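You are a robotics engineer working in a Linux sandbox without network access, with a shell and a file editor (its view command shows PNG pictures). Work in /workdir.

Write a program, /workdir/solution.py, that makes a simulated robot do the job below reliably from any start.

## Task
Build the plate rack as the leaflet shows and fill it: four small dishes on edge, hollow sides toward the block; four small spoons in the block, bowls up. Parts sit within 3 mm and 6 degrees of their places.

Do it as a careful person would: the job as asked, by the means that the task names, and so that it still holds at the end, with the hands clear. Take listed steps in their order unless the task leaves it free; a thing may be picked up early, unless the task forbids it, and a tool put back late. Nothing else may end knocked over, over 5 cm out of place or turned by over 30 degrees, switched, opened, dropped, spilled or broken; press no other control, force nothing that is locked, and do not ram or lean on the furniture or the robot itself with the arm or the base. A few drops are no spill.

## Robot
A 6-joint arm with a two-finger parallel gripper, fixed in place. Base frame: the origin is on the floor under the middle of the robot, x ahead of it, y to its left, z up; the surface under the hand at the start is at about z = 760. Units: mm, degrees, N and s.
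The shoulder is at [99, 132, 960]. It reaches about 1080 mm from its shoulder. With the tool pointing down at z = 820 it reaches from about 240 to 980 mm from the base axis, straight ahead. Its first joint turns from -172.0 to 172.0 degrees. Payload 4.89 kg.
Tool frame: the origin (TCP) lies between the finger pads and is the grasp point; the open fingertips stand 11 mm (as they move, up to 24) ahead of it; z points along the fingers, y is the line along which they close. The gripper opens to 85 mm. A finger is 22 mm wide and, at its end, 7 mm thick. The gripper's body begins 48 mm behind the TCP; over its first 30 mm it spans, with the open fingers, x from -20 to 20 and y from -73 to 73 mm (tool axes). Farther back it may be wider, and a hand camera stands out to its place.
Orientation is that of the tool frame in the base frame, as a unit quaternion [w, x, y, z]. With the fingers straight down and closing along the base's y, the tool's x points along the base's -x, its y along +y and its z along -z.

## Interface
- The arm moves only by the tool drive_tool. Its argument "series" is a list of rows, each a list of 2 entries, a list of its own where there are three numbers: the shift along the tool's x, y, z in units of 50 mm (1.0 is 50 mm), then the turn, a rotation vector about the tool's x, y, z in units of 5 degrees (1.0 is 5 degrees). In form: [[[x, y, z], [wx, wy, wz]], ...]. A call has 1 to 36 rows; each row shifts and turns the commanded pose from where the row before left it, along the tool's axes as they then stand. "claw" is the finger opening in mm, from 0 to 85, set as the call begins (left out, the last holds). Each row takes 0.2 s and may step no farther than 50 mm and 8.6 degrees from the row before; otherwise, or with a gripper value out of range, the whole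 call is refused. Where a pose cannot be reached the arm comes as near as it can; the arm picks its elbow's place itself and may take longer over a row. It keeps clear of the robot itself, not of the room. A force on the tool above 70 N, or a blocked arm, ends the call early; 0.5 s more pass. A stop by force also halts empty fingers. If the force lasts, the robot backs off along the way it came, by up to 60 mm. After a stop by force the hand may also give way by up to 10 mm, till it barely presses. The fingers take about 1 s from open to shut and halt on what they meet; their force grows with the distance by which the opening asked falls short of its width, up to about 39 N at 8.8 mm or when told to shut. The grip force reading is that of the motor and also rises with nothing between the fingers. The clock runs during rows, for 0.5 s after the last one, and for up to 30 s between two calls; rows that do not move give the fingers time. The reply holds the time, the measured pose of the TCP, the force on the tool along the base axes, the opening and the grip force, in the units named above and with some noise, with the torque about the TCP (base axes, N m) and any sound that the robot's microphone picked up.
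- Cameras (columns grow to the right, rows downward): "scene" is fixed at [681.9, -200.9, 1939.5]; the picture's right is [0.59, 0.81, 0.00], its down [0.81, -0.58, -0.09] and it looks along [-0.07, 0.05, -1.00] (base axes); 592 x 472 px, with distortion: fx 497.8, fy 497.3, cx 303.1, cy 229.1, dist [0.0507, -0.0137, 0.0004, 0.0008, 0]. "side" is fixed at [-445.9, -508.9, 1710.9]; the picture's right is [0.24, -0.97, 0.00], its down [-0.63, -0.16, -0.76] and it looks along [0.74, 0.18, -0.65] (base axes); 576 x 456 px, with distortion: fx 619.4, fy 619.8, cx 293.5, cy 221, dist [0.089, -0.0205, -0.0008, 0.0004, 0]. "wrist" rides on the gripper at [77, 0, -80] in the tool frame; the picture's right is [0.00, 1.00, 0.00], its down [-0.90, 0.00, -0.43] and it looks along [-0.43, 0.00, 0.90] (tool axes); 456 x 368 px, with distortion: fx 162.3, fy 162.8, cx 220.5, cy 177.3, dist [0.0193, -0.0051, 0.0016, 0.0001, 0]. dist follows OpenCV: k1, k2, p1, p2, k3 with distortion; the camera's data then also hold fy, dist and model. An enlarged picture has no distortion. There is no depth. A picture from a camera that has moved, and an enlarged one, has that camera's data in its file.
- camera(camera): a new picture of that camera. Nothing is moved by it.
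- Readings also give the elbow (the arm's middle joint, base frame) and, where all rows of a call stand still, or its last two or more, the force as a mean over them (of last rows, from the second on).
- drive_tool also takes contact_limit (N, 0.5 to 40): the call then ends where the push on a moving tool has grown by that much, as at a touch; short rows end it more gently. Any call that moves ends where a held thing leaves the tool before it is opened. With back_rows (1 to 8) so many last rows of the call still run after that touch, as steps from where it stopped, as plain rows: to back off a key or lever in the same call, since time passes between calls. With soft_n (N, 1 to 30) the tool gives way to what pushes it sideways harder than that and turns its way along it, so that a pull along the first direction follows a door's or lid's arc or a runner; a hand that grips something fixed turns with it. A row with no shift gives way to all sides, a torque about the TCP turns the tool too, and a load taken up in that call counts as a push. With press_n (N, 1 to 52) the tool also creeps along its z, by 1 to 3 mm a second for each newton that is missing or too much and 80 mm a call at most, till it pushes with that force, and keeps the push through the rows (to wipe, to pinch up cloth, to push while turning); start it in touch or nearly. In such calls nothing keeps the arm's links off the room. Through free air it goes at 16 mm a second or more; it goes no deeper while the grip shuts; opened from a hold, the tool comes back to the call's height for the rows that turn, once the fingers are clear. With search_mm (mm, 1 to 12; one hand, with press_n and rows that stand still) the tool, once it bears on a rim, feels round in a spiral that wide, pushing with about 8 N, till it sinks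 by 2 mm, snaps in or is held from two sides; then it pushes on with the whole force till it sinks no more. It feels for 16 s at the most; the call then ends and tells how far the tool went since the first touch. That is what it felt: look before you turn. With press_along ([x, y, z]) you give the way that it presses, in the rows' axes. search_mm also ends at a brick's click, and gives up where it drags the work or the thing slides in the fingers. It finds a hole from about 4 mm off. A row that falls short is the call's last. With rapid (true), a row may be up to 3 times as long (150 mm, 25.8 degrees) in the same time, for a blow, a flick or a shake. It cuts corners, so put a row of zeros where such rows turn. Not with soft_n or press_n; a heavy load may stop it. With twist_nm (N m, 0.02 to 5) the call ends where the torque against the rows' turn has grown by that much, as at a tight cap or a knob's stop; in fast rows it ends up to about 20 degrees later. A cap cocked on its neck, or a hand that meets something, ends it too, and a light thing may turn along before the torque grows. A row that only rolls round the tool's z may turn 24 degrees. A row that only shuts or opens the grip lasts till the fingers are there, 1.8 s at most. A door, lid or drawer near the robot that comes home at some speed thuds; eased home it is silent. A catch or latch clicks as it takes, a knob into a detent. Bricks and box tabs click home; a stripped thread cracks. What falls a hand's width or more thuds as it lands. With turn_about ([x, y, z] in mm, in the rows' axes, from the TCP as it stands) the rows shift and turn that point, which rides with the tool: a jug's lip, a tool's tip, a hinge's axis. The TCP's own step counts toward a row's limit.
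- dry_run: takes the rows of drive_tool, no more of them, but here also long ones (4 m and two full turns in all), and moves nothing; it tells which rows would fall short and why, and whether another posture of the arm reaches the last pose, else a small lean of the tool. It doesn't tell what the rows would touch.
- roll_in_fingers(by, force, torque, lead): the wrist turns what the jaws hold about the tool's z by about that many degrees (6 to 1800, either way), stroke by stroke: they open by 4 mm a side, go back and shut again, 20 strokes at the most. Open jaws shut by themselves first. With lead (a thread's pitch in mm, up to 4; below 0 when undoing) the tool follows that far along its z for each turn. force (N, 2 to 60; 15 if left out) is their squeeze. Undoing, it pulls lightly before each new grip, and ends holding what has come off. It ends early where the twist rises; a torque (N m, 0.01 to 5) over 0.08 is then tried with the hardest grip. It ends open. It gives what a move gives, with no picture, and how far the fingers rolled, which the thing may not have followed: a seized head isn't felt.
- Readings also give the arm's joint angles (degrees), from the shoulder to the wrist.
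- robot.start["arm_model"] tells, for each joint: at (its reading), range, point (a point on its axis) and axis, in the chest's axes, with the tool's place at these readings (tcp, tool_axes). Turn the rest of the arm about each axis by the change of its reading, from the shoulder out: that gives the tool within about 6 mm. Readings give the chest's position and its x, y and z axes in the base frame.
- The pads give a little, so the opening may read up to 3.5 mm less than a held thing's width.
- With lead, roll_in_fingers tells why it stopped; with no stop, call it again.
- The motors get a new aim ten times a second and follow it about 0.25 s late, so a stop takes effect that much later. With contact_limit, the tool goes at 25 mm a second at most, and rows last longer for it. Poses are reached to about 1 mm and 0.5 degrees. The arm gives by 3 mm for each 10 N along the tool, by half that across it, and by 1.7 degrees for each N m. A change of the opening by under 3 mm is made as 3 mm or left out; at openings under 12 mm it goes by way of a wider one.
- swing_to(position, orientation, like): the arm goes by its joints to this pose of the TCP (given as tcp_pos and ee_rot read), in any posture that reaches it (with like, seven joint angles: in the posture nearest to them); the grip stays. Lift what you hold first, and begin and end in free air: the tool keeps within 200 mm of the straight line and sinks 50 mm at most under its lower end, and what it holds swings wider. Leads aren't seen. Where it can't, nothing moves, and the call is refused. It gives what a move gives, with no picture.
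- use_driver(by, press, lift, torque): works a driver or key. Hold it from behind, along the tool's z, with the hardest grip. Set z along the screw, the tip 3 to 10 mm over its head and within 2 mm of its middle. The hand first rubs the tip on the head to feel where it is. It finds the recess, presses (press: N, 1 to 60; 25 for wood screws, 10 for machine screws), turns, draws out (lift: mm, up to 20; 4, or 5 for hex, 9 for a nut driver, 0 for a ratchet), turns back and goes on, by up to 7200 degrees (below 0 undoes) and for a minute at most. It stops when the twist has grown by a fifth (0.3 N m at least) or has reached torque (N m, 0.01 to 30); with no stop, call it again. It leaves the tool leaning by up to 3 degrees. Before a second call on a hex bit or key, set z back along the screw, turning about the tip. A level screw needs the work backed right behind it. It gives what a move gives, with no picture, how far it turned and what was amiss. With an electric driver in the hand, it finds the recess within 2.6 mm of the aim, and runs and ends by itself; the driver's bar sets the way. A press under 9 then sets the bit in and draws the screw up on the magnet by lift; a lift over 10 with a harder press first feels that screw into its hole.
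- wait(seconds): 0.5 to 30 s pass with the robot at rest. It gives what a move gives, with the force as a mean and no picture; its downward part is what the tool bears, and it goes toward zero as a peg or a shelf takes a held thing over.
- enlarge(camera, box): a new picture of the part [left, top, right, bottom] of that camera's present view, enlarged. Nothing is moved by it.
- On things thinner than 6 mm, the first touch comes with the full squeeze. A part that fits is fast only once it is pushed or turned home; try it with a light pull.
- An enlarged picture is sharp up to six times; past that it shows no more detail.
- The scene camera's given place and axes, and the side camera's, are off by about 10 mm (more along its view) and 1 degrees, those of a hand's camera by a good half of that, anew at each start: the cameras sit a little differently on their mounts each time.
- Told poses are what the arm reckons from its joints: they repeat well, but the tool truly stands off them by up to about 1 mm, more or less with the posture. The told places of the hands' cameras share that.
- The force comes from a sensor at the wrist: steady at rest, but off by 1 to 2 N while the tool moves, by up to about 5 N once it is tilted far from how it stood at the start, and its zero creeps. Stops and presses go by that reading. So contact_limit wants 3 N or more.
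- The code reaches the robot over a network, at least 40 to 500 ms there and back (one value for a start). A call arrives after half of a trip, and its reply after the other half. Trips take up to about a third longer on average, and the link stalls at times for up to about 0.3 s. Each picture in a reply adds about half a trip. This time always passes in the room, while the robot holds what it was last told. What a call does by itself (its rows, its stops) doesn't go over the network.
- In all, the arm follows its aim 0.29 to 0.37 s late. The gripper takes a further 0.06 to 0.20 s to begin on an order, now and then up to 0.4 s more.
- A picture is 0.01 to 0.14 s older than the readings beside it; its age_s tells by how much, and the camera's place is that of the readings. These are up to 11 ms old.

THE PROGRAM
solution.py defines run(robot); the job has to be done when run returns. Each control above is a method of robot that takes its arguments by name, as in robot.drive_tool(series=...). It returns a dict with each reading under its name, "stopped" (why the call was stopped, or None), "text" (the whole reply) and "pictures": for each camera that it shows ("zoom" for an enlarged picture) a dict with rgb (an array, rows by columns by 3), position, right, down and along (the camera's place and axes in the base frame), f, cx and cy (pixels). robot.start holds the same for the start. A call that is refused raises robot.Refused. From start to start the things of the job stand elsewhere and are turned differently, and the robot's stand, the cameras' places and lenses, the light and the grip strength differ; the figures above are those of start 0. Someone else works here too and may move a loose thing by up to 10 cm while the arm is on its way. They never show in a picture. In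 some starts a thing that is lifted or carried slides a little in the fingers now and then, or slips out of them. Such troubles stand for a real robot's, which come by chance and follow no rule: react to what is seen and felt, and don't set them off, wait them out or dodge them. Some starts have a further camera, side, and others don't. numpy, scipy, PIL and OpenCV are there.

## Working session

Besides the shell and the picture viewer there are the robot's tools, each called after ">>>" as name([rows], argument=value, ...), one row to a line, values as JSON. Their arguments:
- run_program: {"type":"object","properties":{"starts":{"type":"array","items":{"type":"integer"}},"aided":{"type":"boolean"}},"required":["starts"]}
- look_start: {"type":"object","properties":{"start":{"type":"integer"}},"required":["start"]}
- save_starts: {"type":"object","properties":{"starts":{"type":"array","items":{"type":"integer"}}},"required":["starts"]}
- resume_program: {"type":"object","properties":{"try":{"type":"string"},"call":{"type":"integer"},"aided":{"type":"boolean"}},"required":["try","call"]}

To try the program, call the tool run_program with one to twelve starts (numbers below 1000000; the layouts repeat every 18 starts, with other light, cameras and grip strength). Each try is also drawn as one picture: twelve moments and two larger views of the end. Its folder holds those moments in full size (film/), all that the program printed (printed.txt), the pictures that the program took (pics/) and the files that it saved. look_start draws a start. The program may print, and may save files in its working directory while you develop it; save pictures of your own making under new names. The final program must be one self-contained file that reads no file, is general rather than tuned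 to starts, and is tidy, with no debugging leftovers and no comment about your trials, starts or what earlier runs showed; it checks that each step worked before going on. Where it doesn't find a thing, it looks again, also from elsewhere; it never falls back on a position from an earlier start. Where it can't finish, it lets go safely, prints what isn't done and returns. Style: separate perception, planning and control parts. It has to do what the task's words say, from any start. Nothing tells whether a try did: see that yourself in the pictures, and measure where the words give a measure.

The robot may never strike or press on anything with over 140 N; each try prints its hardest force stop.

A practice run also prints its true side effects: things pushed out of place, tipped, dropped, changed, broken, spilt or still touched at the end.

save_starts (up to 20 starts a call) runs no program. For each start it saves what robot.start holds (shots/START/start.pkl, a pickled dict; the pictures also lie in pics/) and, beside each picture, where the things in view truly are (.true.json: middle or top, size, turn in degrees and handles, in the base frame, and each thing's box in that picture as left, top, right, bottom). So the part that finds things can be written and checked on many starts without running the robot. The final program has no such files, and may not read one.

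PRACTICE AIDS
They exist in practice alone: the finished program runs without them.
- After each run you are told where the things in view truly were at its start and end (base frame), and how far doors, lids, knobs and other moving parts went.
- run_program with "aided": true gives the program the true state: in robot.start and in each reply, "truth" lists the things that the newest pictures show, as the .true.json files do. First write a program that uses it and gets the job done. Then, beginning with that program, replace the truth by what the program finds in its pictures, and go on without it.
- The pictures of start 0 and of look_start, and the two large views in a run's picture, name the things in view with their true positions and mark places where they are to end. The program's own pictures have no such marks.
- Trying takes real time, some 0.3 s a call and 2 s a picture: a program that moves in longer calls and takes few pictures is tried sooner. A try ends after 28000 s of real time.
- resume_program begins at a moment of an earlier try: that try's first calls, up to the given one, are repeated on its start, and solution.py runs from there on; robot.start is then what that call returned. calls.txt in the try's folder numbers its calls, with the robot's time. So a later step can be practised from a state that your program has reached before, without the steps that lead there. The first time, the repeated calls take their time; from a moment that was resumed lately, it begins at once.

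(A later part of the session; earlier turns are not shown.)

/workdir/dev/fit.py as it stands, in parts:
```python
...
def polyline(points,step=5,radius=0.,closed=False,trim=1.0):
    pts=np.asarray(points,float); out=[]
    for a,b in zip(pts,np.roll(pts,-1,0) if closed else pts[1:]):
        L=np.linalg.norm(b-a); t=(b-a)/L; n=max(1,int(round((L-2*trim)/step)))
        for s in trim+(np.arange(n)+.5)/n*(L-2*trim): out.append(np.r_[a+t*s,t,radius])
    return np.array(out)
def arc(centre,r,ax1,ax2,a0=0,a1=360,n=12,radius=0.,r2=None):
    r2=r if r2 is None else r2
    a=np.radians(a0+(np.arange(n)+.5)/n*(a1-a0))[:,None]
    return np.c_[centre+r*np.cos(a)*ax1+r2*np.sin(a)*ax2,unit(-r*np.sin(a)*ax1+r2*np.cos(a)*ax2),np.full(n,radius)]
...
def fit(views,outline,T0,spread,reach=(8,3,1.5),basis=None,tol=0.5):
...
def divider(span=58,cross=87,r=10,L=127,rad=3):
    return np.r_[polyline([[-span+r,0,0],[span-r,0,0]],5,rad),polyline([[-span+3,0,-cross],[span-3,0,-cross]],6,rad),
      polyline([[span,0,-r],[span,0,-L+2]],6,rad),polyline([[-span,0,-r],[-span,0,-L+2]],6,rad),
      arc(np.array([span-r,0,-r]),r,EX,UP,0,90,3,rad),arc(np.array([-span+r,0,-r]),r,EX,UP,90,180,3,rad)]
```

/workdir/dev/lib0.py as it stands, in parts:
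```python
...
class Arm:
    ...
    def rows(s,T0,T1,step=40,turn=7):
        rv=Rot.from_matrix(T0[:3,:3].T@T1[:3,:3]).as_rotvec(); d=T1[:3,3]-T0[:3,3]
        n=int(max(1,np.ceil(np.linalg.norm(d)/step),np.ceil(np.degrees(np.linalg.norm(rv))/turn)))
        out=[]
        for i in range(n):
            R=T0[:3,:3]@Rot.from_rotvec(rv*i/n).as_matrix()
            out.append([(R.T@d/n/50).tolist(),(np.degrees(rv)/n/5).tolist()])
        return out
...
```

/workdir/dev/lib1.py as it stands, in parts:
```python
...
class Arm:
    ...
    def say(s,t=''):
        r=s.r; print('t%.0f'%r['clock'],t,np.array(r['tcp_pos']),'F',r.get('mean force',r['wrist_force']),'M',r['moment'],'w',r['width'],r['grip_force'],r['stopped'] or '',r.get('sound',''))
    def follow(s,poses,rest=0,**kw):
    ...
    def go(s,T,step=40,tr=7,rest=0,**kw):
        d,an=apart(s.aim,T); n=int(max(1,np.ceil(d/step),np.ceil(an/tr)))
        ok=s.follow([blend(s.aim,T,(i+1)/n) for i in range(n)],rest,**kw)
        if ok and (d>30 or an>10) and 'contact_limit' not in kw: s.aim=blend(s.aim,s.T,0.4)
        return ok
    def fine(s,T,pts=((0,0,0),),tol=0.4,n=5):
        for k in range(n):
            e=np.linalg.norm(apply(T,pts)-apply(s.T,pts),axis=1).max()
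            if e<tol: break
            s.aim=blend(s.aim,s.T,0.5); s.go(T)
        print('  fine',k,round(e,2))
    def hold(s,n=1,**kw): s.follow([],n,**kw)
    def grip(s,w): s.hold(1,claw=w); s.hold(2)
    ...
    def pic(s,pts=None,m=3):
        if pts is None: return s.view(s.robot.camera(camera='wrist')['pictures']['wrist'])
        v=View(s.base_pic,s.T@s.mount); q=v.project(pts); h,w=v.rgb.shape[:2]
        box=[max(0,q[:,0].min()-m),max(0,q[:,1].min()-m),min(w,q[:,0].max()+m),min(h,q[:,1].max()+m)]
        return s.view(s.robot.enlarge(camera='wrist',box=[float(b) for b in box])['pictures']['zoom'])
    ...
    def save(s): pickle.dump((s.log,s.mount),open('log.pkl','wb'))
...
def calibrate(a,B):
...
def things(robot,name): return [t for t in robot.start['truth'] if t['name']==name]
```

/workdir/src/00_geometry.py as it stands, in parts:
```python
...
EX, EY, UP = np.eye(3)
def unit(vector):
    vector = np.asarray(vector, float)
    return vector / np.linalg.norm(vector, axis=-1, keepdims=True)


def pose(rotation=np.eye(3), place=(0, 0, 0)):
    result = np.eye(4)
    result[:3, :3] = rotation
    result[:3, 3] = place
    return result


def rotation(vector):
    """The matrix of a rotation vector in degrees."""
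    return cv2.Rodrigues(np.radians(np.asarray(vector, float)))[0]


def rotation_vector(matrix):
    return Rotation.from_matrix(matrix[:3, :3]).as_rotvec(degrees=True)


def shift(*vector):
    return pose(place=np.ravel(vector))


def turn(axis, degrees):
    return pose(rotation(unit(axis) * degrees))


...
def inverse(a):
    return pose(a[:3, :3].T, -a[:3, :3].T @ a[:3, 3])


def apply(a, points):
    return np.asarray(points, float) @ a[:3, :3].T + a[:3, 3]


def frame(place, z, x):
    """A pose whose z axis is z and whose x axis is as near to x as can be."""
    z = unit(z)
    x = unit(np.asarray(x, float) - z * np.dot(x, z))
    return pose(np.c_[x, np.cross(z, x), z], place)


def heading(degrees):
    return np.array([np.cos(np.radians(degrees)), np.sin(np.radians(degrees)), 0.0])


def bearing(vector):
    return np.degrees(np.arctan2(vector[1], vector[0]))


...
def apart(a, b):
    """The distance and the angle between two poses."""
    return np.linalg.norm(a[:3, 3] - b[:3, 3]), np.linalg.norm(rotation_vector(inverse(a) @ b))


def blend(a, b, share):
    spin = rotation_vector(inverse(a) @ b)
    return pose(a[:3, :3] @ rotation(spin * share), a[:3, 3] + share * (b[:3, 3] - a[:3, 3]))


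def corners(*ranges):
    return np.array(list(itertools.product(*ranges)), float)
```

View /workdir/pics/a.png

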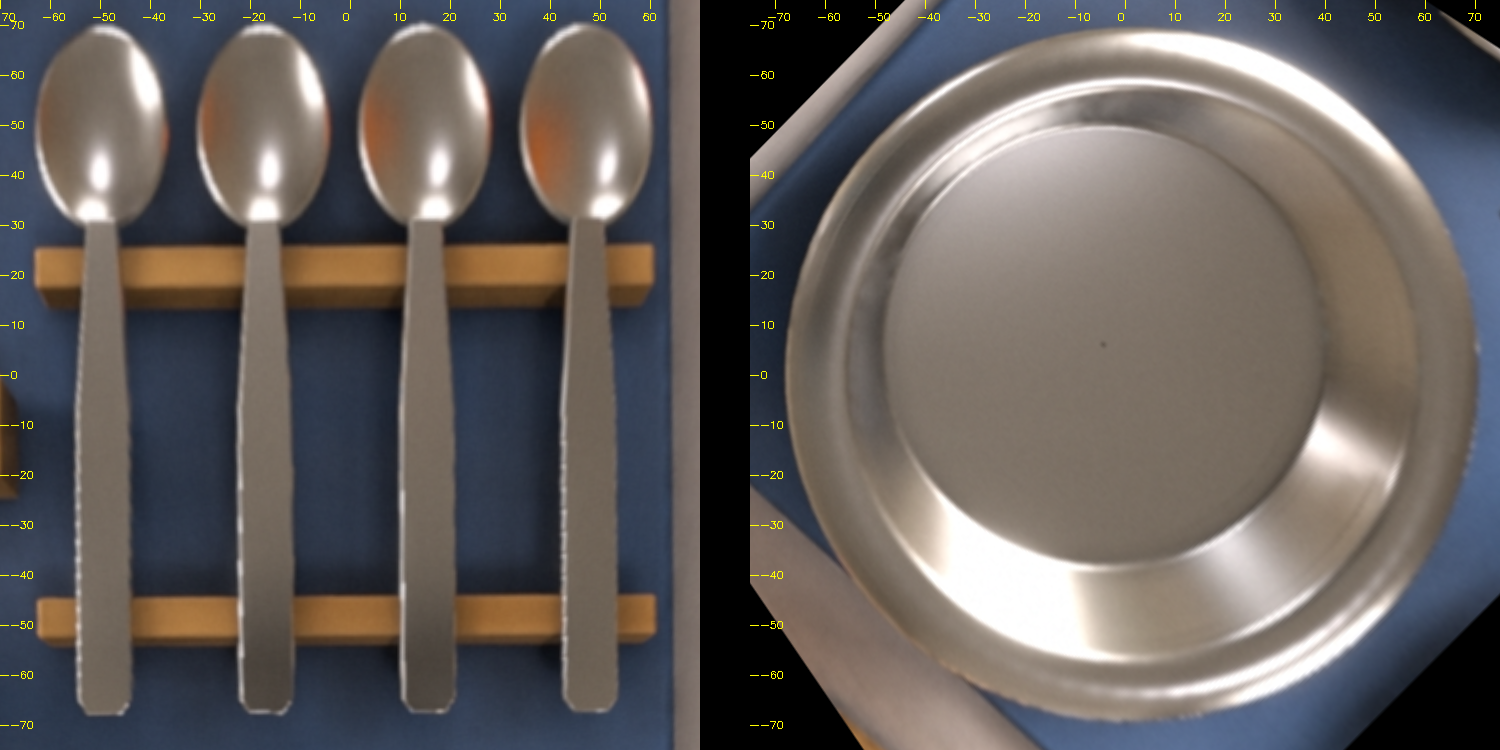

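```bash
cd /workdir && cat > dev/kin.py <<'E'
class Kinematics:
    """The arm's joints, from the model that the robot gives of itself."""

    def __init__(self, start):
        model = start['arm_model']
        chest = pose(np.array(start['chest axes']).T, start['chest position'])
        self.used = [i for i, axis in enumerate(model['axis']) if np.any(axis)]
        self.axes = unit(np.array(model['axis'])[self.used] @ chest[:3, :3].T)
        self.points = apply(chest, np.array(model['point'])[self.used])
        self.home = np.array(model['at'])[self.used]
        self.low, self.high = np.array(model['range'])[self.used].T
        axes = Rotation.from_matrix(np.array(model['tool_axes']).T).as_matrix()
        self.tool = chest @ pose(axes, model['tcp'])

    def links(self, joints):
        """How far each link has moved from its place in the model."""
        moved, result = np.eye(4), []
        for axis, point, angle in zip(self.axes, self.points, joints - self.home):
            spin = rotation(axis * angle)
            moved = moved @ pose(spin, point - spin @ point)
            result.append(moved)
        return np.array(result)

    def forward(self, joints):
        return self.links(joints)[-1] @ self.tool

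    def solve(self, goal, joints, steps=40):
        """The joint angles near the given ones that reach the goal, or None."""
        joints = np.array(joints, float)
        for _ in range(steps):
            links = self.links(joints)
            tool = links[-1] @ self.tool
            error = np.r_[(goal[:3, 3] - tool[:3, 3]) / 300,
                          cv2.Rodrigues(goal[:3, :3] @ tool[:3, :3].T)[0].ravel()]
            if np.abs(error).max() < 1e-3:
                return joints
            axes = np.einsum('nij,nj->ni', links[:, :3, :3], self.axes)
            points = np.einsum('nij,nj->ni', links[:, :3, :3], self.points) + links[:, :3, 3]
            jacobian = np.c_[np.cross(axes, tool[:3, 3] - points) / 300, axes].T
            step = np.degrees(np.linalg.solve(jacobian.T @ jacobian + 1e-4 * np.eye(6), jacobian.T @ error))
            joints += step * min(1.0, 20 / np.abs(step).max())
        return None

    def posture(self, goal):
        """The joint angles of the starting posture's kind for a pose, or None."""
        wrist = apply(goal, [0, 0, -240]) - self.points[0]
        seed = self.home.copy()
        seed[0] += bearing(wrist) - bearing(self.tool[:3, 3] - self.points[0])
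        tool = self.forward(seed)
        sideways = inverse(tool) @ frame(tool[:3, 3], tool[:3, 2], np.cross(goal[:3, 1], goal[:3, 2] + tool[:3, 2]))
        seed[5] += rotation_vector(sideways)[2]
        joints = self.solve(goal, seed)
        if joints is None:
            return None
        joints[5] = (joints[5] + 180) % 360 - 180
        return joints if self.allows(joints) else None

    def allows(self, joints):
        inside = np.all((joints > self.low + 4) & (joints < self.high - 4))
        return inside and joints[2] > 18 and 18 < joints[4] < 162
def transit(a,kin,goal,step=40,**kw):
    q0=np.array(a.r['joint angles'])[kin.used]; q1=kin.posture(goal)
    if q1 is None: raise RuntimeError('no posture')
    n=int(np.ceil(max(apart(a.aim,goal)[0]/step,np.abs(q1-q0)[1:].max()/6,apart(a.aim,goal)[1]/5.5,1)))
    while True:
        e0=inverse(kin.forward(q0))@a.aim; e1=inverse(kin.forward(q1))@goal
        ps=[]
        for s in (np.arange(n)+1)/n:
            T=kin.forward(q0+s*(q1-q0))@blend(e0,e1,s); T[:3,3]=a.aim[:3,3]+s*(goal[:3,3]-a.aim[:3,3]); ps.append(T)
        if max(apart(x,y)[1] for x,y in zip([a.aim]+ps,ps))<8: break
        n+=2
    a.follow(ps,**kw); a.aim=blend(a.aim,a.T,.4)
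    d=apart(a.T,goal)
    if d[0]>4 or d[1]>1.5: print('SHORT',d,q1,a.r['joint angles'],a.r['text'][:300])
def block(sx=2.5,sy=6,p=30):
    return np.concatenate([polyline([[-60,-20,0],[60,-20,0],[60,20,0],[-60,20,0]],4,closed=True)]+[polyline([[x-sx,-sy,0],[x+sx,-sy,0],[x+sx,sy,0],[x-sx,sy,0]],2,closed=True,trim=.5) for x in np.array([-1.5,-.5,.5,1.5])*p])
BLOCK=block()
DIV=divider(cross=78,L=125,rad=2.8)
BASE=np.concatenate([polyline([[-150,-75,0],[150,-75,0],[150,75,0],[-150,75,0]],8,closed=True)])
DISH=arc(np.array([0,0,-.7]),69.8,EX,EY,n=90)
def spoon():
    h=[polyline([[30,s*3.5,0],[-12,s*5.5,0],[-65.5,s*5.5,0],[-68,s*3.5,0],[-68,0,0]],2.5,trim=.3) for s in(1,-1)]
    return np.concatenate(h+[arc(np.array([48.5,0,0]),19.5,EX,EY,-155,155,30,r2=13)])
SPOON=spoon()
def outline_pts(T,rows,m=0): return apply(T,rows[:,:3])
E
cat > dev/e6.py <<'E'
def run(robot):
    a=Arm(robot); kin=Kinematics(robot.start)
    t=things(robot,'plate rack base')[0]
    B=frame(t['centre'][:2]+[780.],UP,heading(t['yaw']))
    divs=sorted([np.array(t['centre']) for t in things(robot,'wire divider')],key=lambda c:-c@U)
    t=things(robot,'spoon block')[0]; K=frame(np.array(t['centre'])+[0,0,30],UP,heading(t['yaw']+90))
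    try:
        a.go(frame(B[:3,3]+[0,0,250]-V*60,-UP,-V),claw=0)
        B=calibrate(a,B)
        print(robot.dry_run(series=[[[0,0,-30],[0,0,0]],[[0,0,0],[0,0,3]]]))
        for k in range(5):
            a.go(frame(B[:3,3]+[0,0,200]+U*50,-UP,-V),claw=20)
            D=frame(divs[k]+[0,0,62],UP,V); vs=[]
            for s in (35,-35):
                a.go(frame(D[:3,3]+[0,0,75]+U*s+V*10,-UP,-V),rest=1); vs.append(a.pic(apply(D,corners([-62,62],[-12,12],[-120,5]))))
            D,q,n=fit(vs,DIV,D,[3,4,2,3,1,1])
            G=D@turn(EX,-20)@frame([0,0,0],-UP,-EX)@shift(0,0,-6)
            a.go(G@shift(0,0,-30)); a.go(G,step=8,contact_limit=6)
            a.grip(0); H=inverse(a.T)@D
            a.go(shift(0,0,20)@a.aim,step=7)
            a.go(shift(0,0,130)@a.aim,step=30,rest=1)
            v=a.pic(apply(a.T@H,corners([-62,62],[-12,12],[-130,5])))
            D2,q,n=fit([v],DIV,v.tool@H,[3,0.5,2,3,2,.3]); H2=inverse(v.tool)@D2; print('in hand',(inverse(H)@H2)[:3,3],rotation_vector(inverse(H)@H2),q,n)
            P=B@shift(-125+30*k,0,127)@turn(UP,90)
            a.go(shift(0,0,40)@P@inverse(H),rest=1)
            v=a.pic(apply(a.T@H,corners([-62,62],[-12,12],[-130,5])))
            D2,q,n=fit([v],DIV,v.tool@H,[3,0.5,2,3,2,.3]); H2=inverse(v.tool)@D2; print('in hand',(inverse(H)@H2)[:3,3],rotation_vector(inverse(H)@H2),q,n)
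            v=a.pic(apply(B,corners([-155,155],[-80,80],[0]))); B,q,n=fit([v],BASE,B,[3,3,0,0,0,1]); print('base',B[:3,3],bearing(B[:3,0]),q)
            P=B@shift(-125+30*k,0,127)@turn(UP,90)
            tips=apply(H,[[58,0,-127],[-58,0,-127]])
            T=P@inverse(H); a.go(shift(0,0,4)@T); a.fine(shift(0,0,4)@T,tips,0.6,4)
            for i in range(3):
                a.go(shift(0,0,-20)@T,step=2,contact_limit=4+3*i); a.hold(2); a.say('down'); print('   depth',T[2,3]-a.T[2,3])
                if T[2,3]-a.T[2,3]>8: break
            a.grip(14); a.go(a.aim@shift(0,0,-40),step=15); a.go(shift(0,0,40)@a.aim)
        vs=[]
        for s in (40,-40):
            a.go(frame(K[:3,3]+[0,0,120]+U*s+V*20,-UP,-V),rest=1,claw=60); vs.append(a.pic(apply(K,corners([-66,66],[-26,26],[0]))))
        K,q,n=fit(vs,BLOCK,K,[3,3,2,3,3,2]); print('block',K[:3,3],K[:3,2],q)
        G=K@frame([0,0,0],-UP,-EX if K[:3,0]@U>0 else EX)@shift(0,0,4)
        transit(a,kin,G@shift(0,0,-120)); a.go(G@shift(0,0,-30)); a.go(G,step=8,contact_limit=6); a.grip(0); a.say('block gripped'); H=inverse(a.T)@K
        a.go(shift(0,0,130)@a.aim,step=20,rest=3); a.say('lifted')
        P=B@shift(90,0,60)@turn(UP,90)
        if (P@inverse(H))[:3,0]@V>0: P=P@turn(UP,180)
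        transit(a,kin,shift(0,0,130)@P@inverse(H)); a.go(shift(0,0,30)@P@inverse(H),rest=1)
        v=a.pic(apply(a.T@H,corners([-62,62],[-22,22],[0])))
        K2,q,n=fit([v],BLOCK,v.tool@H,[3,0.5,2,.5,3,.3]); H2=inverse(v.tool)@K2; print('in hand',(inverse(H)@H2)[:3,3],rotation_vector(inverse(H)@H2),q,n)
        v=a.pic(apply(B,corners([-155,155],[-80,80],[0]))); B2,q,n=fit([v],BASE,B,[3,3,0,0,0,1]); print('base',B2[:3,3],bearing(B2[:3,0]),q)
        T=P@inverse(H2); a.fine(shift(0,0,16)@T,apply(H2,[[35,0,-60],[-35,0,-60]]),.6)
        for i in range(3):
            a.go(shift(0,0,-5)@T,step=2,contact_limit=5+5*i); a.hold(2); a.say('down'); print('   gap',a.T[2,3]-T[2,3])
            if a.T[2,3]-T[2,3]<1.5: break
        a.grip(60); a.go(shift(0,0,150)@a.aim,rest=1); a.pic(apply(B,corners([-155,155],[-80,80],[0])))
        pickle.dump((a.mount,B,robot.start['arm_model'],robot.start['truth']),open('state.pkl','wb'))
    finally: a.save()
E
cat src/00_geometry.py dev/lib1.py dev/fit.py dev/kin.py dev/e6.py > solution.py
```

```text
(no output)
```

>>> run_program(starts=[6,0,3], aided=true)

```text
start 6: the program ran to its end; ended at 254 s after 159 calls; force stops 0; side effects: none; picture: runs/010_start6/film.png
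truly, at the start (base frame, mm): plate rack base middle [509.0, -269.0, 776.0], turned -135.0 degrees; wire divider middle [358.0, -420.0, 833.0], turned -135.0 degrees; wire divider middle [336.0, -442.0, 833.0], turned -135.0 degrees; wire divider middle [313.0, -465.0, 833.0], turned -135.0 degrees; wire divider middle [290.0, -487.0, 833.0], turned -135.0 degrees; wire divider middle [268.0, -510.0, 833.0], turned -135.0 degrees; small steel dish middle [765.0, 73.0, 777.0], turned 45.0 degrees; small steel dish middle [648.0, -44.0, 777.0], turned 45.0 degrees; small steel dish middle [938.0, -48.0, 777.0], turned 80.0 degrees; small steel dish middle [798.0, -208.0, 777.0], turned -124.0 degrees; spoon block middle [344.0, -240.0, 790.0], turned 110.0 degrees; small steel spoon middle [212.0, -499.0, 778.0], turned -135.0 degrees; small steel spoon middle [189.0, -522.0, 778.0], turned -135.0 degrees; small steel spoon middle [167.0, -545.0, 778.0], turned -135.0 degrees; small steel spoon middle [144.0, -567.0, 778.0], turned -135.0 degrees; plate rack leaflet middle [590.0, -449.0, 893.0], turned -135.0 degrees
truly, at the end (base frame, mm): plate rack base middle [509.0, -269.0, 776.0], turned -135.0 degrees; wire divider middle [513.0, -265.0, 831.0], turned -135.0 degrees; wire divider middle [534.0, -244.0, 831.0], turned -135.0 degrees; wire divider middle [555.0, -223.0, 831.0], turned -135.0 degrees; wire divider middle [577.0, -202.0, 831.0], turned -135.0 degrees; wire divider middle [598.0, -181.0, 831.0], turned -135.0 degrees; small steel dish middle [765.0, 73.0, 777.0], turned 45.0 degrees; small steel dish middle [648.0, -44.0, 777.0], turned 45.0 degrees; small steel dish middle [938.0, -48.0, 777.0], turned 80.0 degrees; small steel dish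 middle [798.0, -208.0, 777.0], turned -124.0 degrees; spoon block middle [445.0, -332.0, 810.0], turned -135.0 degrees; small steel spoon middle [212.0, -499.0, 778.0], turned -135.0 degrees; small steel spoon middle [189.0, -522.0, 778.0], turned -135.0 degrees; small steel spoon middle [167.0, -545.0, 778.0], turned -135.0 degrees; small steel spoon middle [144.0, -567.0, 778.0], turned -135.0 degrees; plate rack leaflet middle [590.0, -449.0, 893.0], turned -135.0 degrees
4.0, -567.0, 778.0], 'size': [26.0, 136.0, 6.0], 'yaw': -135.0, 'tilt': 0, 'foot_top_z': [775.0, 781.0]}, {'name': 'plate rack leaflet', 'centre': [590.0, -449.0, 893.0], 'size': [420.0, 193.0, 265.0], 'yaw': -135.0, 'tilt': 0, 'foot_top_z': [760.0, 1025.0]}], 'pictures': {}}
in hand [0.35 0.01 0.08] [ 0.21  0.4  -0.09] 0.6331629458340647 41
in hand [-0.11  0.04 -0.18] [ 0.35  0.02 -0.06] 0.7672271192040443 41
base [ 509.34 -268.81  780.49] -134.87949007780983 0.836200996758399
  fine 3 1.15
t62 down [ 599.5 -178.9  897.4] F [-0.34, 0.55, 0.9] M [0.04, 0.0, 0.03] w 5.6 41.5  
   depth 15.900090968869335
in hand [ 0.29 -0.05  0.4 ] [ 0.27  0.48 -0.02] 0.7483152186612441 41
in hand [-0.1  -0.06  0.54] [ 0.47  0.08 -0.13] 0.757640403534303 41
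base [ 509.55 -268.88  780.49] -135.00544366183357 0.8214741646330216
  fine 3 0.47
t100 down [ 577.3 -200.6  897.8] F [-0.29, 0.45, 0.37] M [-0.02, 0.02, 0.05] w 5.6 41.9  
   depth 15.042686155896831
in hand [ 0.11 -0.04  0.35] [ 0.16  0.34 -0.02] 0.7277693483010547 41
in hand [-0.04 -0.04  0.33] [ 0.35  0.25 -0.04] 0.7580682908118551 41
base [ 509.55 -268.7   780.49] -135.01879731170914 0.7620029045763353
  fine 0 0.51
t135 down [ 556.6 -221.9  897.1] F [-0.49, 0.55, 0.8] M [-0.02, -0.07, 0.06] w 5.6 42.2  
   depth 15.540369694287278
in hand [-0.   -0.14  0.89] [0.17 0.17 0.05] 0.7842178471843672 41
in hand [ 0.03 -0.15  0.94] [ 0.34 -0.09  0.02] 0.7629970528726483 41
base [ 509.31 -268.74  780.49] -135.02900952338916 0.8224984188094906
  fine 3 0.84
t173 down [ 535.9 -243.8  898.5] F [-0.52, 0.45, 0.74] M [0.0, 0.01, 0.06] w 5.6 41.4  
   depth 15.357389809321717
in hand [-0.22  0.08 -0.42] [ 0.1  -0.31 -0.05] 0.7758832888037887 41
in hand [ 0.12  0.03 -0.08] [ 0.14 -0.13 -0.09] 0.8079383770018449 41
base [ 509.12 -268.86  780.49] -135.05875371942898 0.77158949055767
  fine 3 0.3
t209 down [ 513.7 -263.5  897.7] F [-0.3, 0.37, 0.48] M [-0.04, 0.02, 0.04] w 5.6 41.0  
   depth 15.37449818028324
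block [ 344.51 -239.62  820.36] [-0. -0.  1.] 0.8468396981329622
t232 block gripped [ 344.6 -239.2  816.8] F [-0.48, 0.06, 1.41] M [-0.01, -0.1, -0.01] w 39.9 43.7  
t235 lifted [ 344.1 -239.5  946.4] F [-0.43, 0.04, -1.53] M [0.04, -0.04, -0.02] w 39.9 43.6  
in hand [ 0.1  -0.18  0.21] [-0.01 -0.44 -0.01] 0.8680349035716208 66
base [ 509.21 -268.56  780.49] -134.97267693075344 0.7036378668466501
  fine 1 0.45
t248 down [ 445.2 -332.1  837.6] F [0.12, -0.53, -1.08] M [0.01, -0.04, 0.0] w 39.9 44.3  
   gap 0.8861748606107085

start 0: the program ran to its end; ended at 250 s after 158 calls; force stops 0; side effects: none; picture: runs/010_start0/film.png
truly, at the start (base frame, mm): plate rack base middle [606.0, -216.0, 776.0], turned -131.0 degrees; wire divider middle [464.0, -384.0, 833.0], turned -135.0 degrees; wire divider middle [442.0, -407.0, 833.0], turned -135.0 degrees; wire divider middle [419.0, -429.0, 833.0], turned -135.0 degrees; wire divider middle [396.0, -452.0, 833.0], turned -135.0 degrees; wire divider middle [374.0, -475.0, 833.0], turned -135.0 degrees; small steel dish middle [868.0, 112.0, 777.0], turned 47.0 degrees; small steel dish middle [755.0, -10.0, 777.0], turned 47.0 degrees; small steel dish middle [1042.0, 26.0, 777.0], turned 57.0 degrees; small steel dish middle [877.0, -122.0, 777.0], turned 47.0 degrees; spoon block middle [386.0, -321.0, 798.0], turned -48.0 degrees; small steel spoon middle [318.0, -464.0, 778.0], turned -135.0 degrees; small steel spoon middle [296.0, -487.0, 778.0], turned -135.0 degrees; small steel spoon middle [273.0, -509.0, 778.0], turned -135.0 degrees; small steel spoon middle [250.0, -532.0, 778.0], turned -135.0 degrees; large blue board middle [873.0, -5.0, 764.0], turned -133.0 degrees
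truly, at the end (base frame, mm): plate rack base middle [606.0, -216.0, 776.0], turned -132.0 degrees; wire divider middle [471.0, -378.0, 833.0], turned -135.0 degrees; wire divider middle [629.0, -189.0, 831.0], turned -132.0 degrees; wire divider middle [690.0, -119.0, 798.0], turned 48.0 degrees; wire divider middle [676.0, -139.0, 795.0], turned 48.0 degrees; wire divider middle [682.0, -129.0, 788.0], turned 48.0 degrees; small steel dish middle [868.0, 112.0, 777.0], turned 47.0 degrees; small steel dish middle [755.0, -12.0, 777.0], turned 48.0 degrees; small steel dish middle [1042.0, 26.0, 777.0], turned 57.0 degrees; small steel dish middle [877.0, -122.0, 777.0], turned 47.0 degrees; spoon block middle [546.0, -283.0, 810.0], turned 49.0 degrees; small steel spoon middle [318.0, -464.0, 778.0], turned -135.0 degrees; small steel spoon middle [296.0, -487.0, 778.0], turned -135.0 degrees; small steel spoon middle [273.0, -509.0, 778.0], turned -135.0 degrees; small steel spoon middle [250.0, -532.0, 778.0], turned -135.0 degrees; plate rack leaflet middle [696.0, -413.0, 893.0], turned -135.0 degrees
0.0, 1025.0]}], 'pictures': {}}
in hand [ 0.61  0.12 -0.31] [-0.14  0.76 -0.06] 0.5980052595556574 44
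in hand [-1.14  0.12 -0.9 ] [ 0.12 -0.46 -0.01] 0.18731853483934435 44
base [ 606.46 -214.88  779.69] -131.4814553969019 0.7890365557564261
  fine 0 0.29
t58 down [ 690.9 -119.4  892.8] F [-0.34, 0.25, -0.7] M [-0.01, -0.07, 0.01] w 5.5 36.3  
   depth 19.390482424725178
in hand [ 0.12 -0.01 -0.06] [-0.1   0.37 -0.12] 0.6340454366520142 44
in hand [ 1.26 -0.05  0.73] [3.72 0.5  0.02] 0.2286615327966924 46
base [ 606.26 -214.76  779.69] -131.47721447700982 0.8787474731000944
  fine 0 0.29
t92 down [ 671.2 -142.8  900.8] F [-0.19, 0.31, -0.81] M [-0.03, -0.04, -0.01] w 5.5 36.4  
   depth 11.111859514624712
in hand [0.16 0.02 0.04] [-0.36  0.35  0.  ] 0.7070568112775508 43
in hand [ 0.24  0.11 -0.66] [-0.41  0.08 -0.09] 0.7619939715178224 43
base [ 605.92 -214.87  779.69] -131.4897143753901 0.812702918503391
  fine 3 2.58
t128 down [ 650.  -163.8  918.5] F [-0.11, 0.46, 0.36] M [-0.14, 0.0, 0.01] w 5.5 36.8  
   depth -6.053438829691572
t131 down [ 650.  -163.8  918.3] F [-0.14, 0.67, 0.41] M [-0.1, 0.02, 0.0] w 5.5 36.8  
   depth -5.853438829691527
t134 down [ 650.2 -163.6  918.3] F [-0.16, 0.79, 0.54] M [-0.09, -0.02, 0.01] w 5.5 36.4  
   depth -5.853438829691527
in hand [-0.01 -0.06  0.2 ] [-0.25 -0.02  0.  ] 0.6998795637227188 43
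in hand [ 0.11  0.04 -0.43] [-0.39 -0.23 -0.07] 0.7337597332977451 43
base [ 606.03 -214.89  779.69] -131.4766336250619 0.7899935799571497
  fine 3 0.64
t172 down [ 631.1 -187.2  896.5] F [-0.27, 0.35, 0.44] M [-0.04, -0.02, 0.03] w 5.5 37.0  
   depth 15.229095421751254
in hand [-0.76 -0.02 -0.07] [-2.29  0.51 -0.01] 0.0644086500535662 51
in hand [2.27 0.01 0.1 ] [ 1.   -1.72 -0.01] 0.03659549457210066 48
base [ 606.18 -214.94  779.69] -131.47701232201462 0.8110996044456957
  fine 1 0.58
t205 down [ 617.2 -203.9  916.3] F [0.11, 0.73, 0.87] M [-0.11, -0.02, 0.01] w 0.0 31.5  
   depth 20.560085385421644
block [ 386.4  -319.98  827.86] [ 0.01 -0.    1.  ] 0.8433636882842092
t229 block gripped [ 386.3 -320.   823.7] F [-0.16, 0.49, 1.02] M [-0.07, -0.04, 0.01] w 40.0 38.0  
t232 lifted [ 386.1 -319.8  953.8] F [0.05, 0.91, -1.77] M [-0.13, 0.03, 0.0] w 40.0 38.2  
in hand [-0.9   0.03 -0.32] [0.02 0.37 0.02] 0.861918560165553 65
base [ 606.05 -214.63  779.69] -131.42253926668096 0.7037546732870384
  fine 1 0.42
t244 down [ 545.8 -282.1  836. ] F [0.18, 0.27, -0.29] M [-0.12, -0.01, 0.0] w 40.0 37.7  
   gap 0.13982027781980833

start 3: the program ran to its end; ended at 284 s after 164 calls; force stops 0; side effects: none; picture: runs/010_start3/film.png
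truly, at the start (base frame, mm): plate rack base middle [544.0, -233.0, 776.0], turned -135.0 degrees; wire divider middle [394.0, -384.0, 833.0], turned -135.0 degrees; wire divider middle [371.0, -407.0, 833.0], turned -135.0 degrees; wire divider middle [348.0, -429.0, 833.0], turned -135.0 degrees; wire divider middle [326.0, -452.0, 833.0], turned -135.0 degrees; wire divider middle [303.0, -475.0, 833.0], turned -135.0 degrees; small steel dish middle [811.0, 118.0, 777.0], turned 46.0 degrees; small steel dish middle [696.0, -1.0, 777.0], turned 46.0 degrees; small steel dish middle [986.0, -35.0, 777.0], turned -113.0 degrees; small steel dish middle [838.0, -145.0, 777.0], turned 53.0 degrees; spoon block middle [342.0, -253.0, 796.0], turned -66.0 degrees; small steel spoon middle [248.0, -464.0, 778.0], turned -135.0 degrees; small steel spoon middle [225.0, -487.0, 778.0], turned -135.0 degrees; small steel spoon middle [202.0, -509.0, 778.0], turned -135.0 degrees; small steel spoon middle [180.0, -532.0, 778.0], turned -135.0 degrees; plate rack leaflet middle [626.0, -413.0, 893.0], turned -135.0 degrees
truly, at the end (base frame, mm): plate rack base middle [544.0, -234.0, 776.0], turned -135.0 degrees; wire divider middle [546.0, -232.0, 831.0], turned -135.0 degrees; wire divider middle [567.0, -211.0, 831.0], turned -135.0 degrees; wire divider middle [592.0, -186.0, 831.0], turned -135.0 degrees; wire divider middle [611.0, -167.0, 831.0], turned -135.0 degrees; wire divider middle [634.0, -144.0, 831.0], turned -135.0 degrees; small steel dish middle [811.0, 118.0, 777.0], turned 46.0 degrees; small steel dish middle [696.0, -1.0, 777.0], turned 46.0 degrees; small steel dish middle [986.0, -35.0, 777.0], turned -113.0 degrees; small steel dish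 middle [838.0, -145.0, 777.0], turned 53.0 degrees; spoon block middle [480.0, -297.0, 810.0], turned 45.0 degrees; small steel spoon middle [248.0, -464.0, 778.0], turned -135.0 degrees; small steel spoon middle [225.0, -487.0, 778.0], turned -135.0 degrees; small steel spoon middle [202.0, -509.0, 778.0], turned -135.0 degrees; small steel spoon middle [180.0, -532.0, 778.0], turned -135.0 degrees; plate rack leaflet middle [626.0, -413.0, 893.0], turned -135.0 degrees
op_z': [760.0, 1025.0]}], 'pictures': {}}
in hand [ 0.46  0.12 -0.79] [0.02 0.21 0.03] 0.7402618988271579 42
in hand [ 0.31  0.28 -1.58] [ 0.02  0.42 -0.07] 0.7229975843639331 42
base [ 544.98 -232.98  780.1 ] -135.05036439221416 0.7306671821773432
  fine 3 0.63
t67 down [ 635.2 -142.9  898.3] F [0.28, -0.46, 0.46] M [0.08, 0.02, -0.01] w 5.5 36.6  
   depth 14.297852388643719
in hand [ 0.62  0.05 -0.12] [0.25 0.55 0.06] 0.7501382598632438 43
in hand [ 0.65  0.17 -0.9 ] [-0.08  0.7  -0.1 ] 0.7639142244642344 44
base [ 544.72 -233.78  780.1 ] -135.14935408417787 0.7537797730149141
  fine 3 0.97
t109 down [ 613.3 -165.7  911.9] F [0.02, -0.03, 0.65] M [0.04, -0.06, -0.01] w 5.5 36.7  
   depth 0.8077853828233401
t114 down [ 614.1 -165.4  897.7] F [0.5, -1.14, 0.83] M [0.16, 0.03, -0.05] w 5.5 37.4  
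   depth 15.007785382823272
in hand [ 0.4   0.   -0.17] [0.25 0.62 0.03] 0.739217791391121 42
in hand [ 0.4   0.13 -0.73] [ 0.05  0.68 -0.06] 0.7651785992556402 42
base [ 544.93 -233.55  780.1 ] -135.15775435129942 0.7936036894709865
  fine 3 0.96
t155 down [ 592.6 -187.   897.2] F [-0.68, -0.36, 0.38] M [0.07, -0.11, 0.02] w 5.5 36.6  
   depth 14.807087543372177
in hand [ 0.21  0.   -0.02] [0.14 0.44 0.02] 0.7586141150723171 42
in hand [ 0.3   0.16 -0.87] [-0.01  0.63  0.04] 0.7668943046551912 43
base [ 544.84 -233.76  780.1 ] -135.1652552122502 0.8045658550653375
  fine 1 0.55
t193 down [ 571.2 -207.6  898.5] F [-0.34, -0.89, 0.43] M [0.17, -0.09, -0.02] w 5.5 36.4  
   depth 14.87997532260215
in hand [ 0.27  0.03 -0.04] [ 0.06  0.31 -0.07] 0.7603525862003506 42
in hand [ 0.36  0.11 -0.58] [-0.07  0.66 -0.05] 0.7378271667445753 43
base [ 544.49 -234.08  780.1 ] -135.18679707000973 0.7886942314705921
  fine 2 0.59
t232 down [ 549.7 -230.3  897.2] F [-0.07, -0.85, 0.93] M [0.18, 0.0, -0.03] w 5.5 36.9  
   depth 15.324164426313473
block [ 344.16 -250.57  826.14] [0.07 0.07 0.99] 0.9192191177608868
t257 block gripped [ 343.7 -250.7  822.6] F [0.18, 0.06, 1.23] M [-0.03, -0.01, -0.01] w 40.1 38.4  
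t260 lifted [ 343.8 -250.8  952.4] F [0.5, -0.36, -1.16] M [0.1, 0.09, -0.04] w 40.1 37.9  
in hand [-1.19 -0.2  -0.27] [0.04 0.06 0.04] 0.872160361563943 65
base [ 544.79 -233.79  780.1 ] -135.10863421606985 0.6507183463451511
  fine 1 0.57
t274 down [ 479.9 -297.4  848. ] F [1.68, 1.54, 0.36] M [-0.03, 0.01, 0.06] w 40.1 37.9  
   gap 11.187191467780053
t278 down [ 479.6 -297.1  836.8] F [0.41, 1.0, 0.95] M [-0.12, 0.09, 0.0] w 40.1 38.1  
   gap -0.01280853221999223
```

```bash
cd /workdir && ls -la . src dev runs | head -100 && cat src/00_geometry.py
```

```text
.:
total 68
drwxr-xr-x  8 agent agent  4096 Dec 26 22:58 .
drwxr-xr-x 22 root  root   4096 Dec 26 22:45 ..
drwxr-xr-x  2 agent agent  4096 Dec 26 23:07 dev
-rw-r--r--  1 agent agent   672 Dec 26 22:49 mont.py
drwxr-xr-x  2 agent agent  4096 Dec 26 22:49 pics
drwxr-xr-x 16 agent agent  4096 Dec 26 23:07 runs
drwxr-xr-x 20 agent agent  4096 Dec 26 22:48 shots
-rw-r--r--  1 agent agent 24918 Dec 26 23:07 solution.py
drwxr-xr-x  2 agent agent  4096 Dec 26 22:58 src
drwxr-xr-x  3 agent agent  4096 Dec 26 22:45 start0
-rw-r--r--  1 agent agent   731 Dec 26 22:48 tab.py

dev:
total 92
drwxr-xr-x 2 agent agent 4096 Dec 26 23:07 .
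drwxr-xr-x 8 agent agent 4096 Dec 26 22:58 ..
-rw-r--r-- 1 agent agent 4046 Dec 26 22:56 ba.py
-rw-r--r-- 1 agent agent 1094 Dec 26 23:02 cal3.pkl
-rw-r--r-- 1 agent agent 1582 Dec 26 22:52 e1.py
-rw-r--r-- 1 agent agent 1982 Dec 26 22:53 e2.py
-rw-r--r-- 1 agent agent  753 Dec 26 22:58 e3.py
-rw-r--r-- 1 agent agent  961 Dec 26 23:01 e4.py
-rw-r--r-- 1 agent agent 2807 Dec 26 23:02 e5.py
-rw-r--r-- 1 agent agent 3909 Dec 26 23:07 e6.py
-rw-r--r-- 1 agent agent 6468 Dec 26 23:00 fit.py
-rw-r--r-- 1 agent agent  224 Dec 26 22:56 he0.npy
-rw-r--r-- 1 agent agent 4472 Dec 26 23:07 kin.py
-rw-r--r-- 1 agent agent 3020 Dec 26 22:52 lib0.py
-rw-r--r-- 1 agent agent 7521 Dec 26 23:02 lib1.py
-rw-r--r-- 1 agent agent  529 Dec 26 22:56 t1.py
-rw-r--r-- 1 agent agent  761 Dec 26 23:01 t2.py
-rw-r--r-- 1 agent agent 1877 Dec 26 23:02 t3.py
-rw-r--r-- 1 agent agent  591 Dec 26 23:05 t4.py
-rw-r--r-- 1 agent agent 2280 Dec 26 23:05 t5.py

runs:
total 64
drwxr-xr-x 16 agent agent 4096 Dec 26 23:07 .
drwxr-xr-x  8 agent agent 4096 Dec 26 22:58 ..
drwxr-xr-x  4 agent agent 4096 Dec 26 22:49 002_start0
drwxr-xr-x  4 agent agent 4096 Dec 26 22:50 003_start14
drwxr-xr-x  3 agent agent 4096 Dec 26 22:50 004_start9
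drwxr-xr-x  4 agent agent 4096 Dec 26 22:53 005_start0
drwxr-xr-x  4 agent agent 4096 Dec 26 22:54 006_start0
drwxr-xr-x  4 agent agent 4096 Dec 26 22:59 007_start0
drwxr-xr-x  4 agent agent 4096 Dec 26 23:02 008_start0
drwxr-xr-x  4 agent agent 4096 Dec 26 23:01 008_start12
drwxr-xr-x  4 agent agent 4096 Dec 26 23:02 008_start6
drwxr-xr-x  4 agent agent 4096 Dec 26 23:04 009_start12
drwxr-xr-x  4 agent agent 4096 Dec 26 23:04 009_start6
drwxr-xr-x  4 agent agent 4096 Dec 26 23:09 010_start0
drwxr-xr-x  4 agent agent 4096 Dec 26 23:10 010_start3
drwxr-xr-x  4 agent agent 4096 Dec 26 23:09 010_start6

src:
total 12
drwxr-xr-x 2 agent agent 4096 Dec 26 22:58 .
drwxr-xr-x 8 agent agent 4096 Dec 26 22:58 ..
-rw-r--r-- 1 agent agent 2548 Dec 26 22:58 00_geometry.py
"""Builds the plate rack of the leaflet and fills it with four dishes and four spoons.

Lengths are in mm, angles in degrees, forces in N.  A pose is a 4 x 4 matrix; without
further words it is given in the robot's base frame.
"""
import itertools

import cv2
import numpy as np
from scipy import ndimage
from scipy.optimize import least_squares
from scipy.spatial.transform import Rotation

# ----------------------------------------------------------------------------------------
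# Geometry
# ----------------------------------------------------------------------------------------

EX, EY, UP = np.eye(3)


def unit(vector):
    vector = np.asarray(vector, float)
    return vector / np.linalg.norm(vector, axis=-1, keepdims=True)


def pose(rotation=np.eye(3), place=(0, 0, 0)):
    result = np.eye(4)
    result[:3, :3] = rotation
    result[:3, 3] = place
    return result


def rotation(vector):
    """The matrix of a rotation vector in degrees."""
    return cv2.Rodrigues(np.radians(np.asarray(vector, float)))[0]


def rotation_vector(matrix):
    return Rotation.from_matrix(matrix[:3, :3]).as_rotvec(degrees=True)


def shift(*vector):
    return pose(place=np.ravel(vector))


def turn(axis, degrees):
    return pose(rotation(unit(axis) * degrees))


def nudge(six):
    """The pose of three shifts and a rotation vector."""
    return pose(rotation(six[3:]), six[:3])


def inverse(a):
    return pose(a[:3, :3].T, -a[:3, :3].T @ a[:3, 3])


def apply(a, points):
    return np.asarray(points, float) @ a[:3, :3].T + a[:3, 3]


def frame(place, z, x):
    """A pose whose z axis is z and whose x axis is as near to x as can be."""
    z = unit(z)
    x = unit(np.asarray(x, float) - z * np.dot(x, z))
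    return pose(np.c_[x, np.cross(z, x), z], place)


def heading(degrees):
    return np.array([np.cos(np.radians(degrees)), np.sin(np.radians(degrees)), 0.0])


def bearing(vector):
    return np.degrees(np.arctan2(vector[1], vector[0]))


def level(vector):
    return unit([vector[0], vector[1], 0.0])


def angle_between(a, b):
    return np.degrees(np.arccos(np.clip(np.dot(unit(a), unit(b)), -1, 1)))


def apart(a, b):
    """The distance and the angle between two poses."""
    return np.linalg.norm(a[:3, 3] - b[:3, 3]), np.linalg.norm(rotation_vector(inverse(a) @ b))


def blend(a, b, share):
    spin = rotation_vector(inverse(a) @ b)
    return pose(a[:3, :3] @ rotation(spin * share), a[:3, 3] + share * (b[:3, 3] - a[:3, 3]))


def corners(*ranges):
    return np.array(list(itertools.product(*ranges)), float)
```

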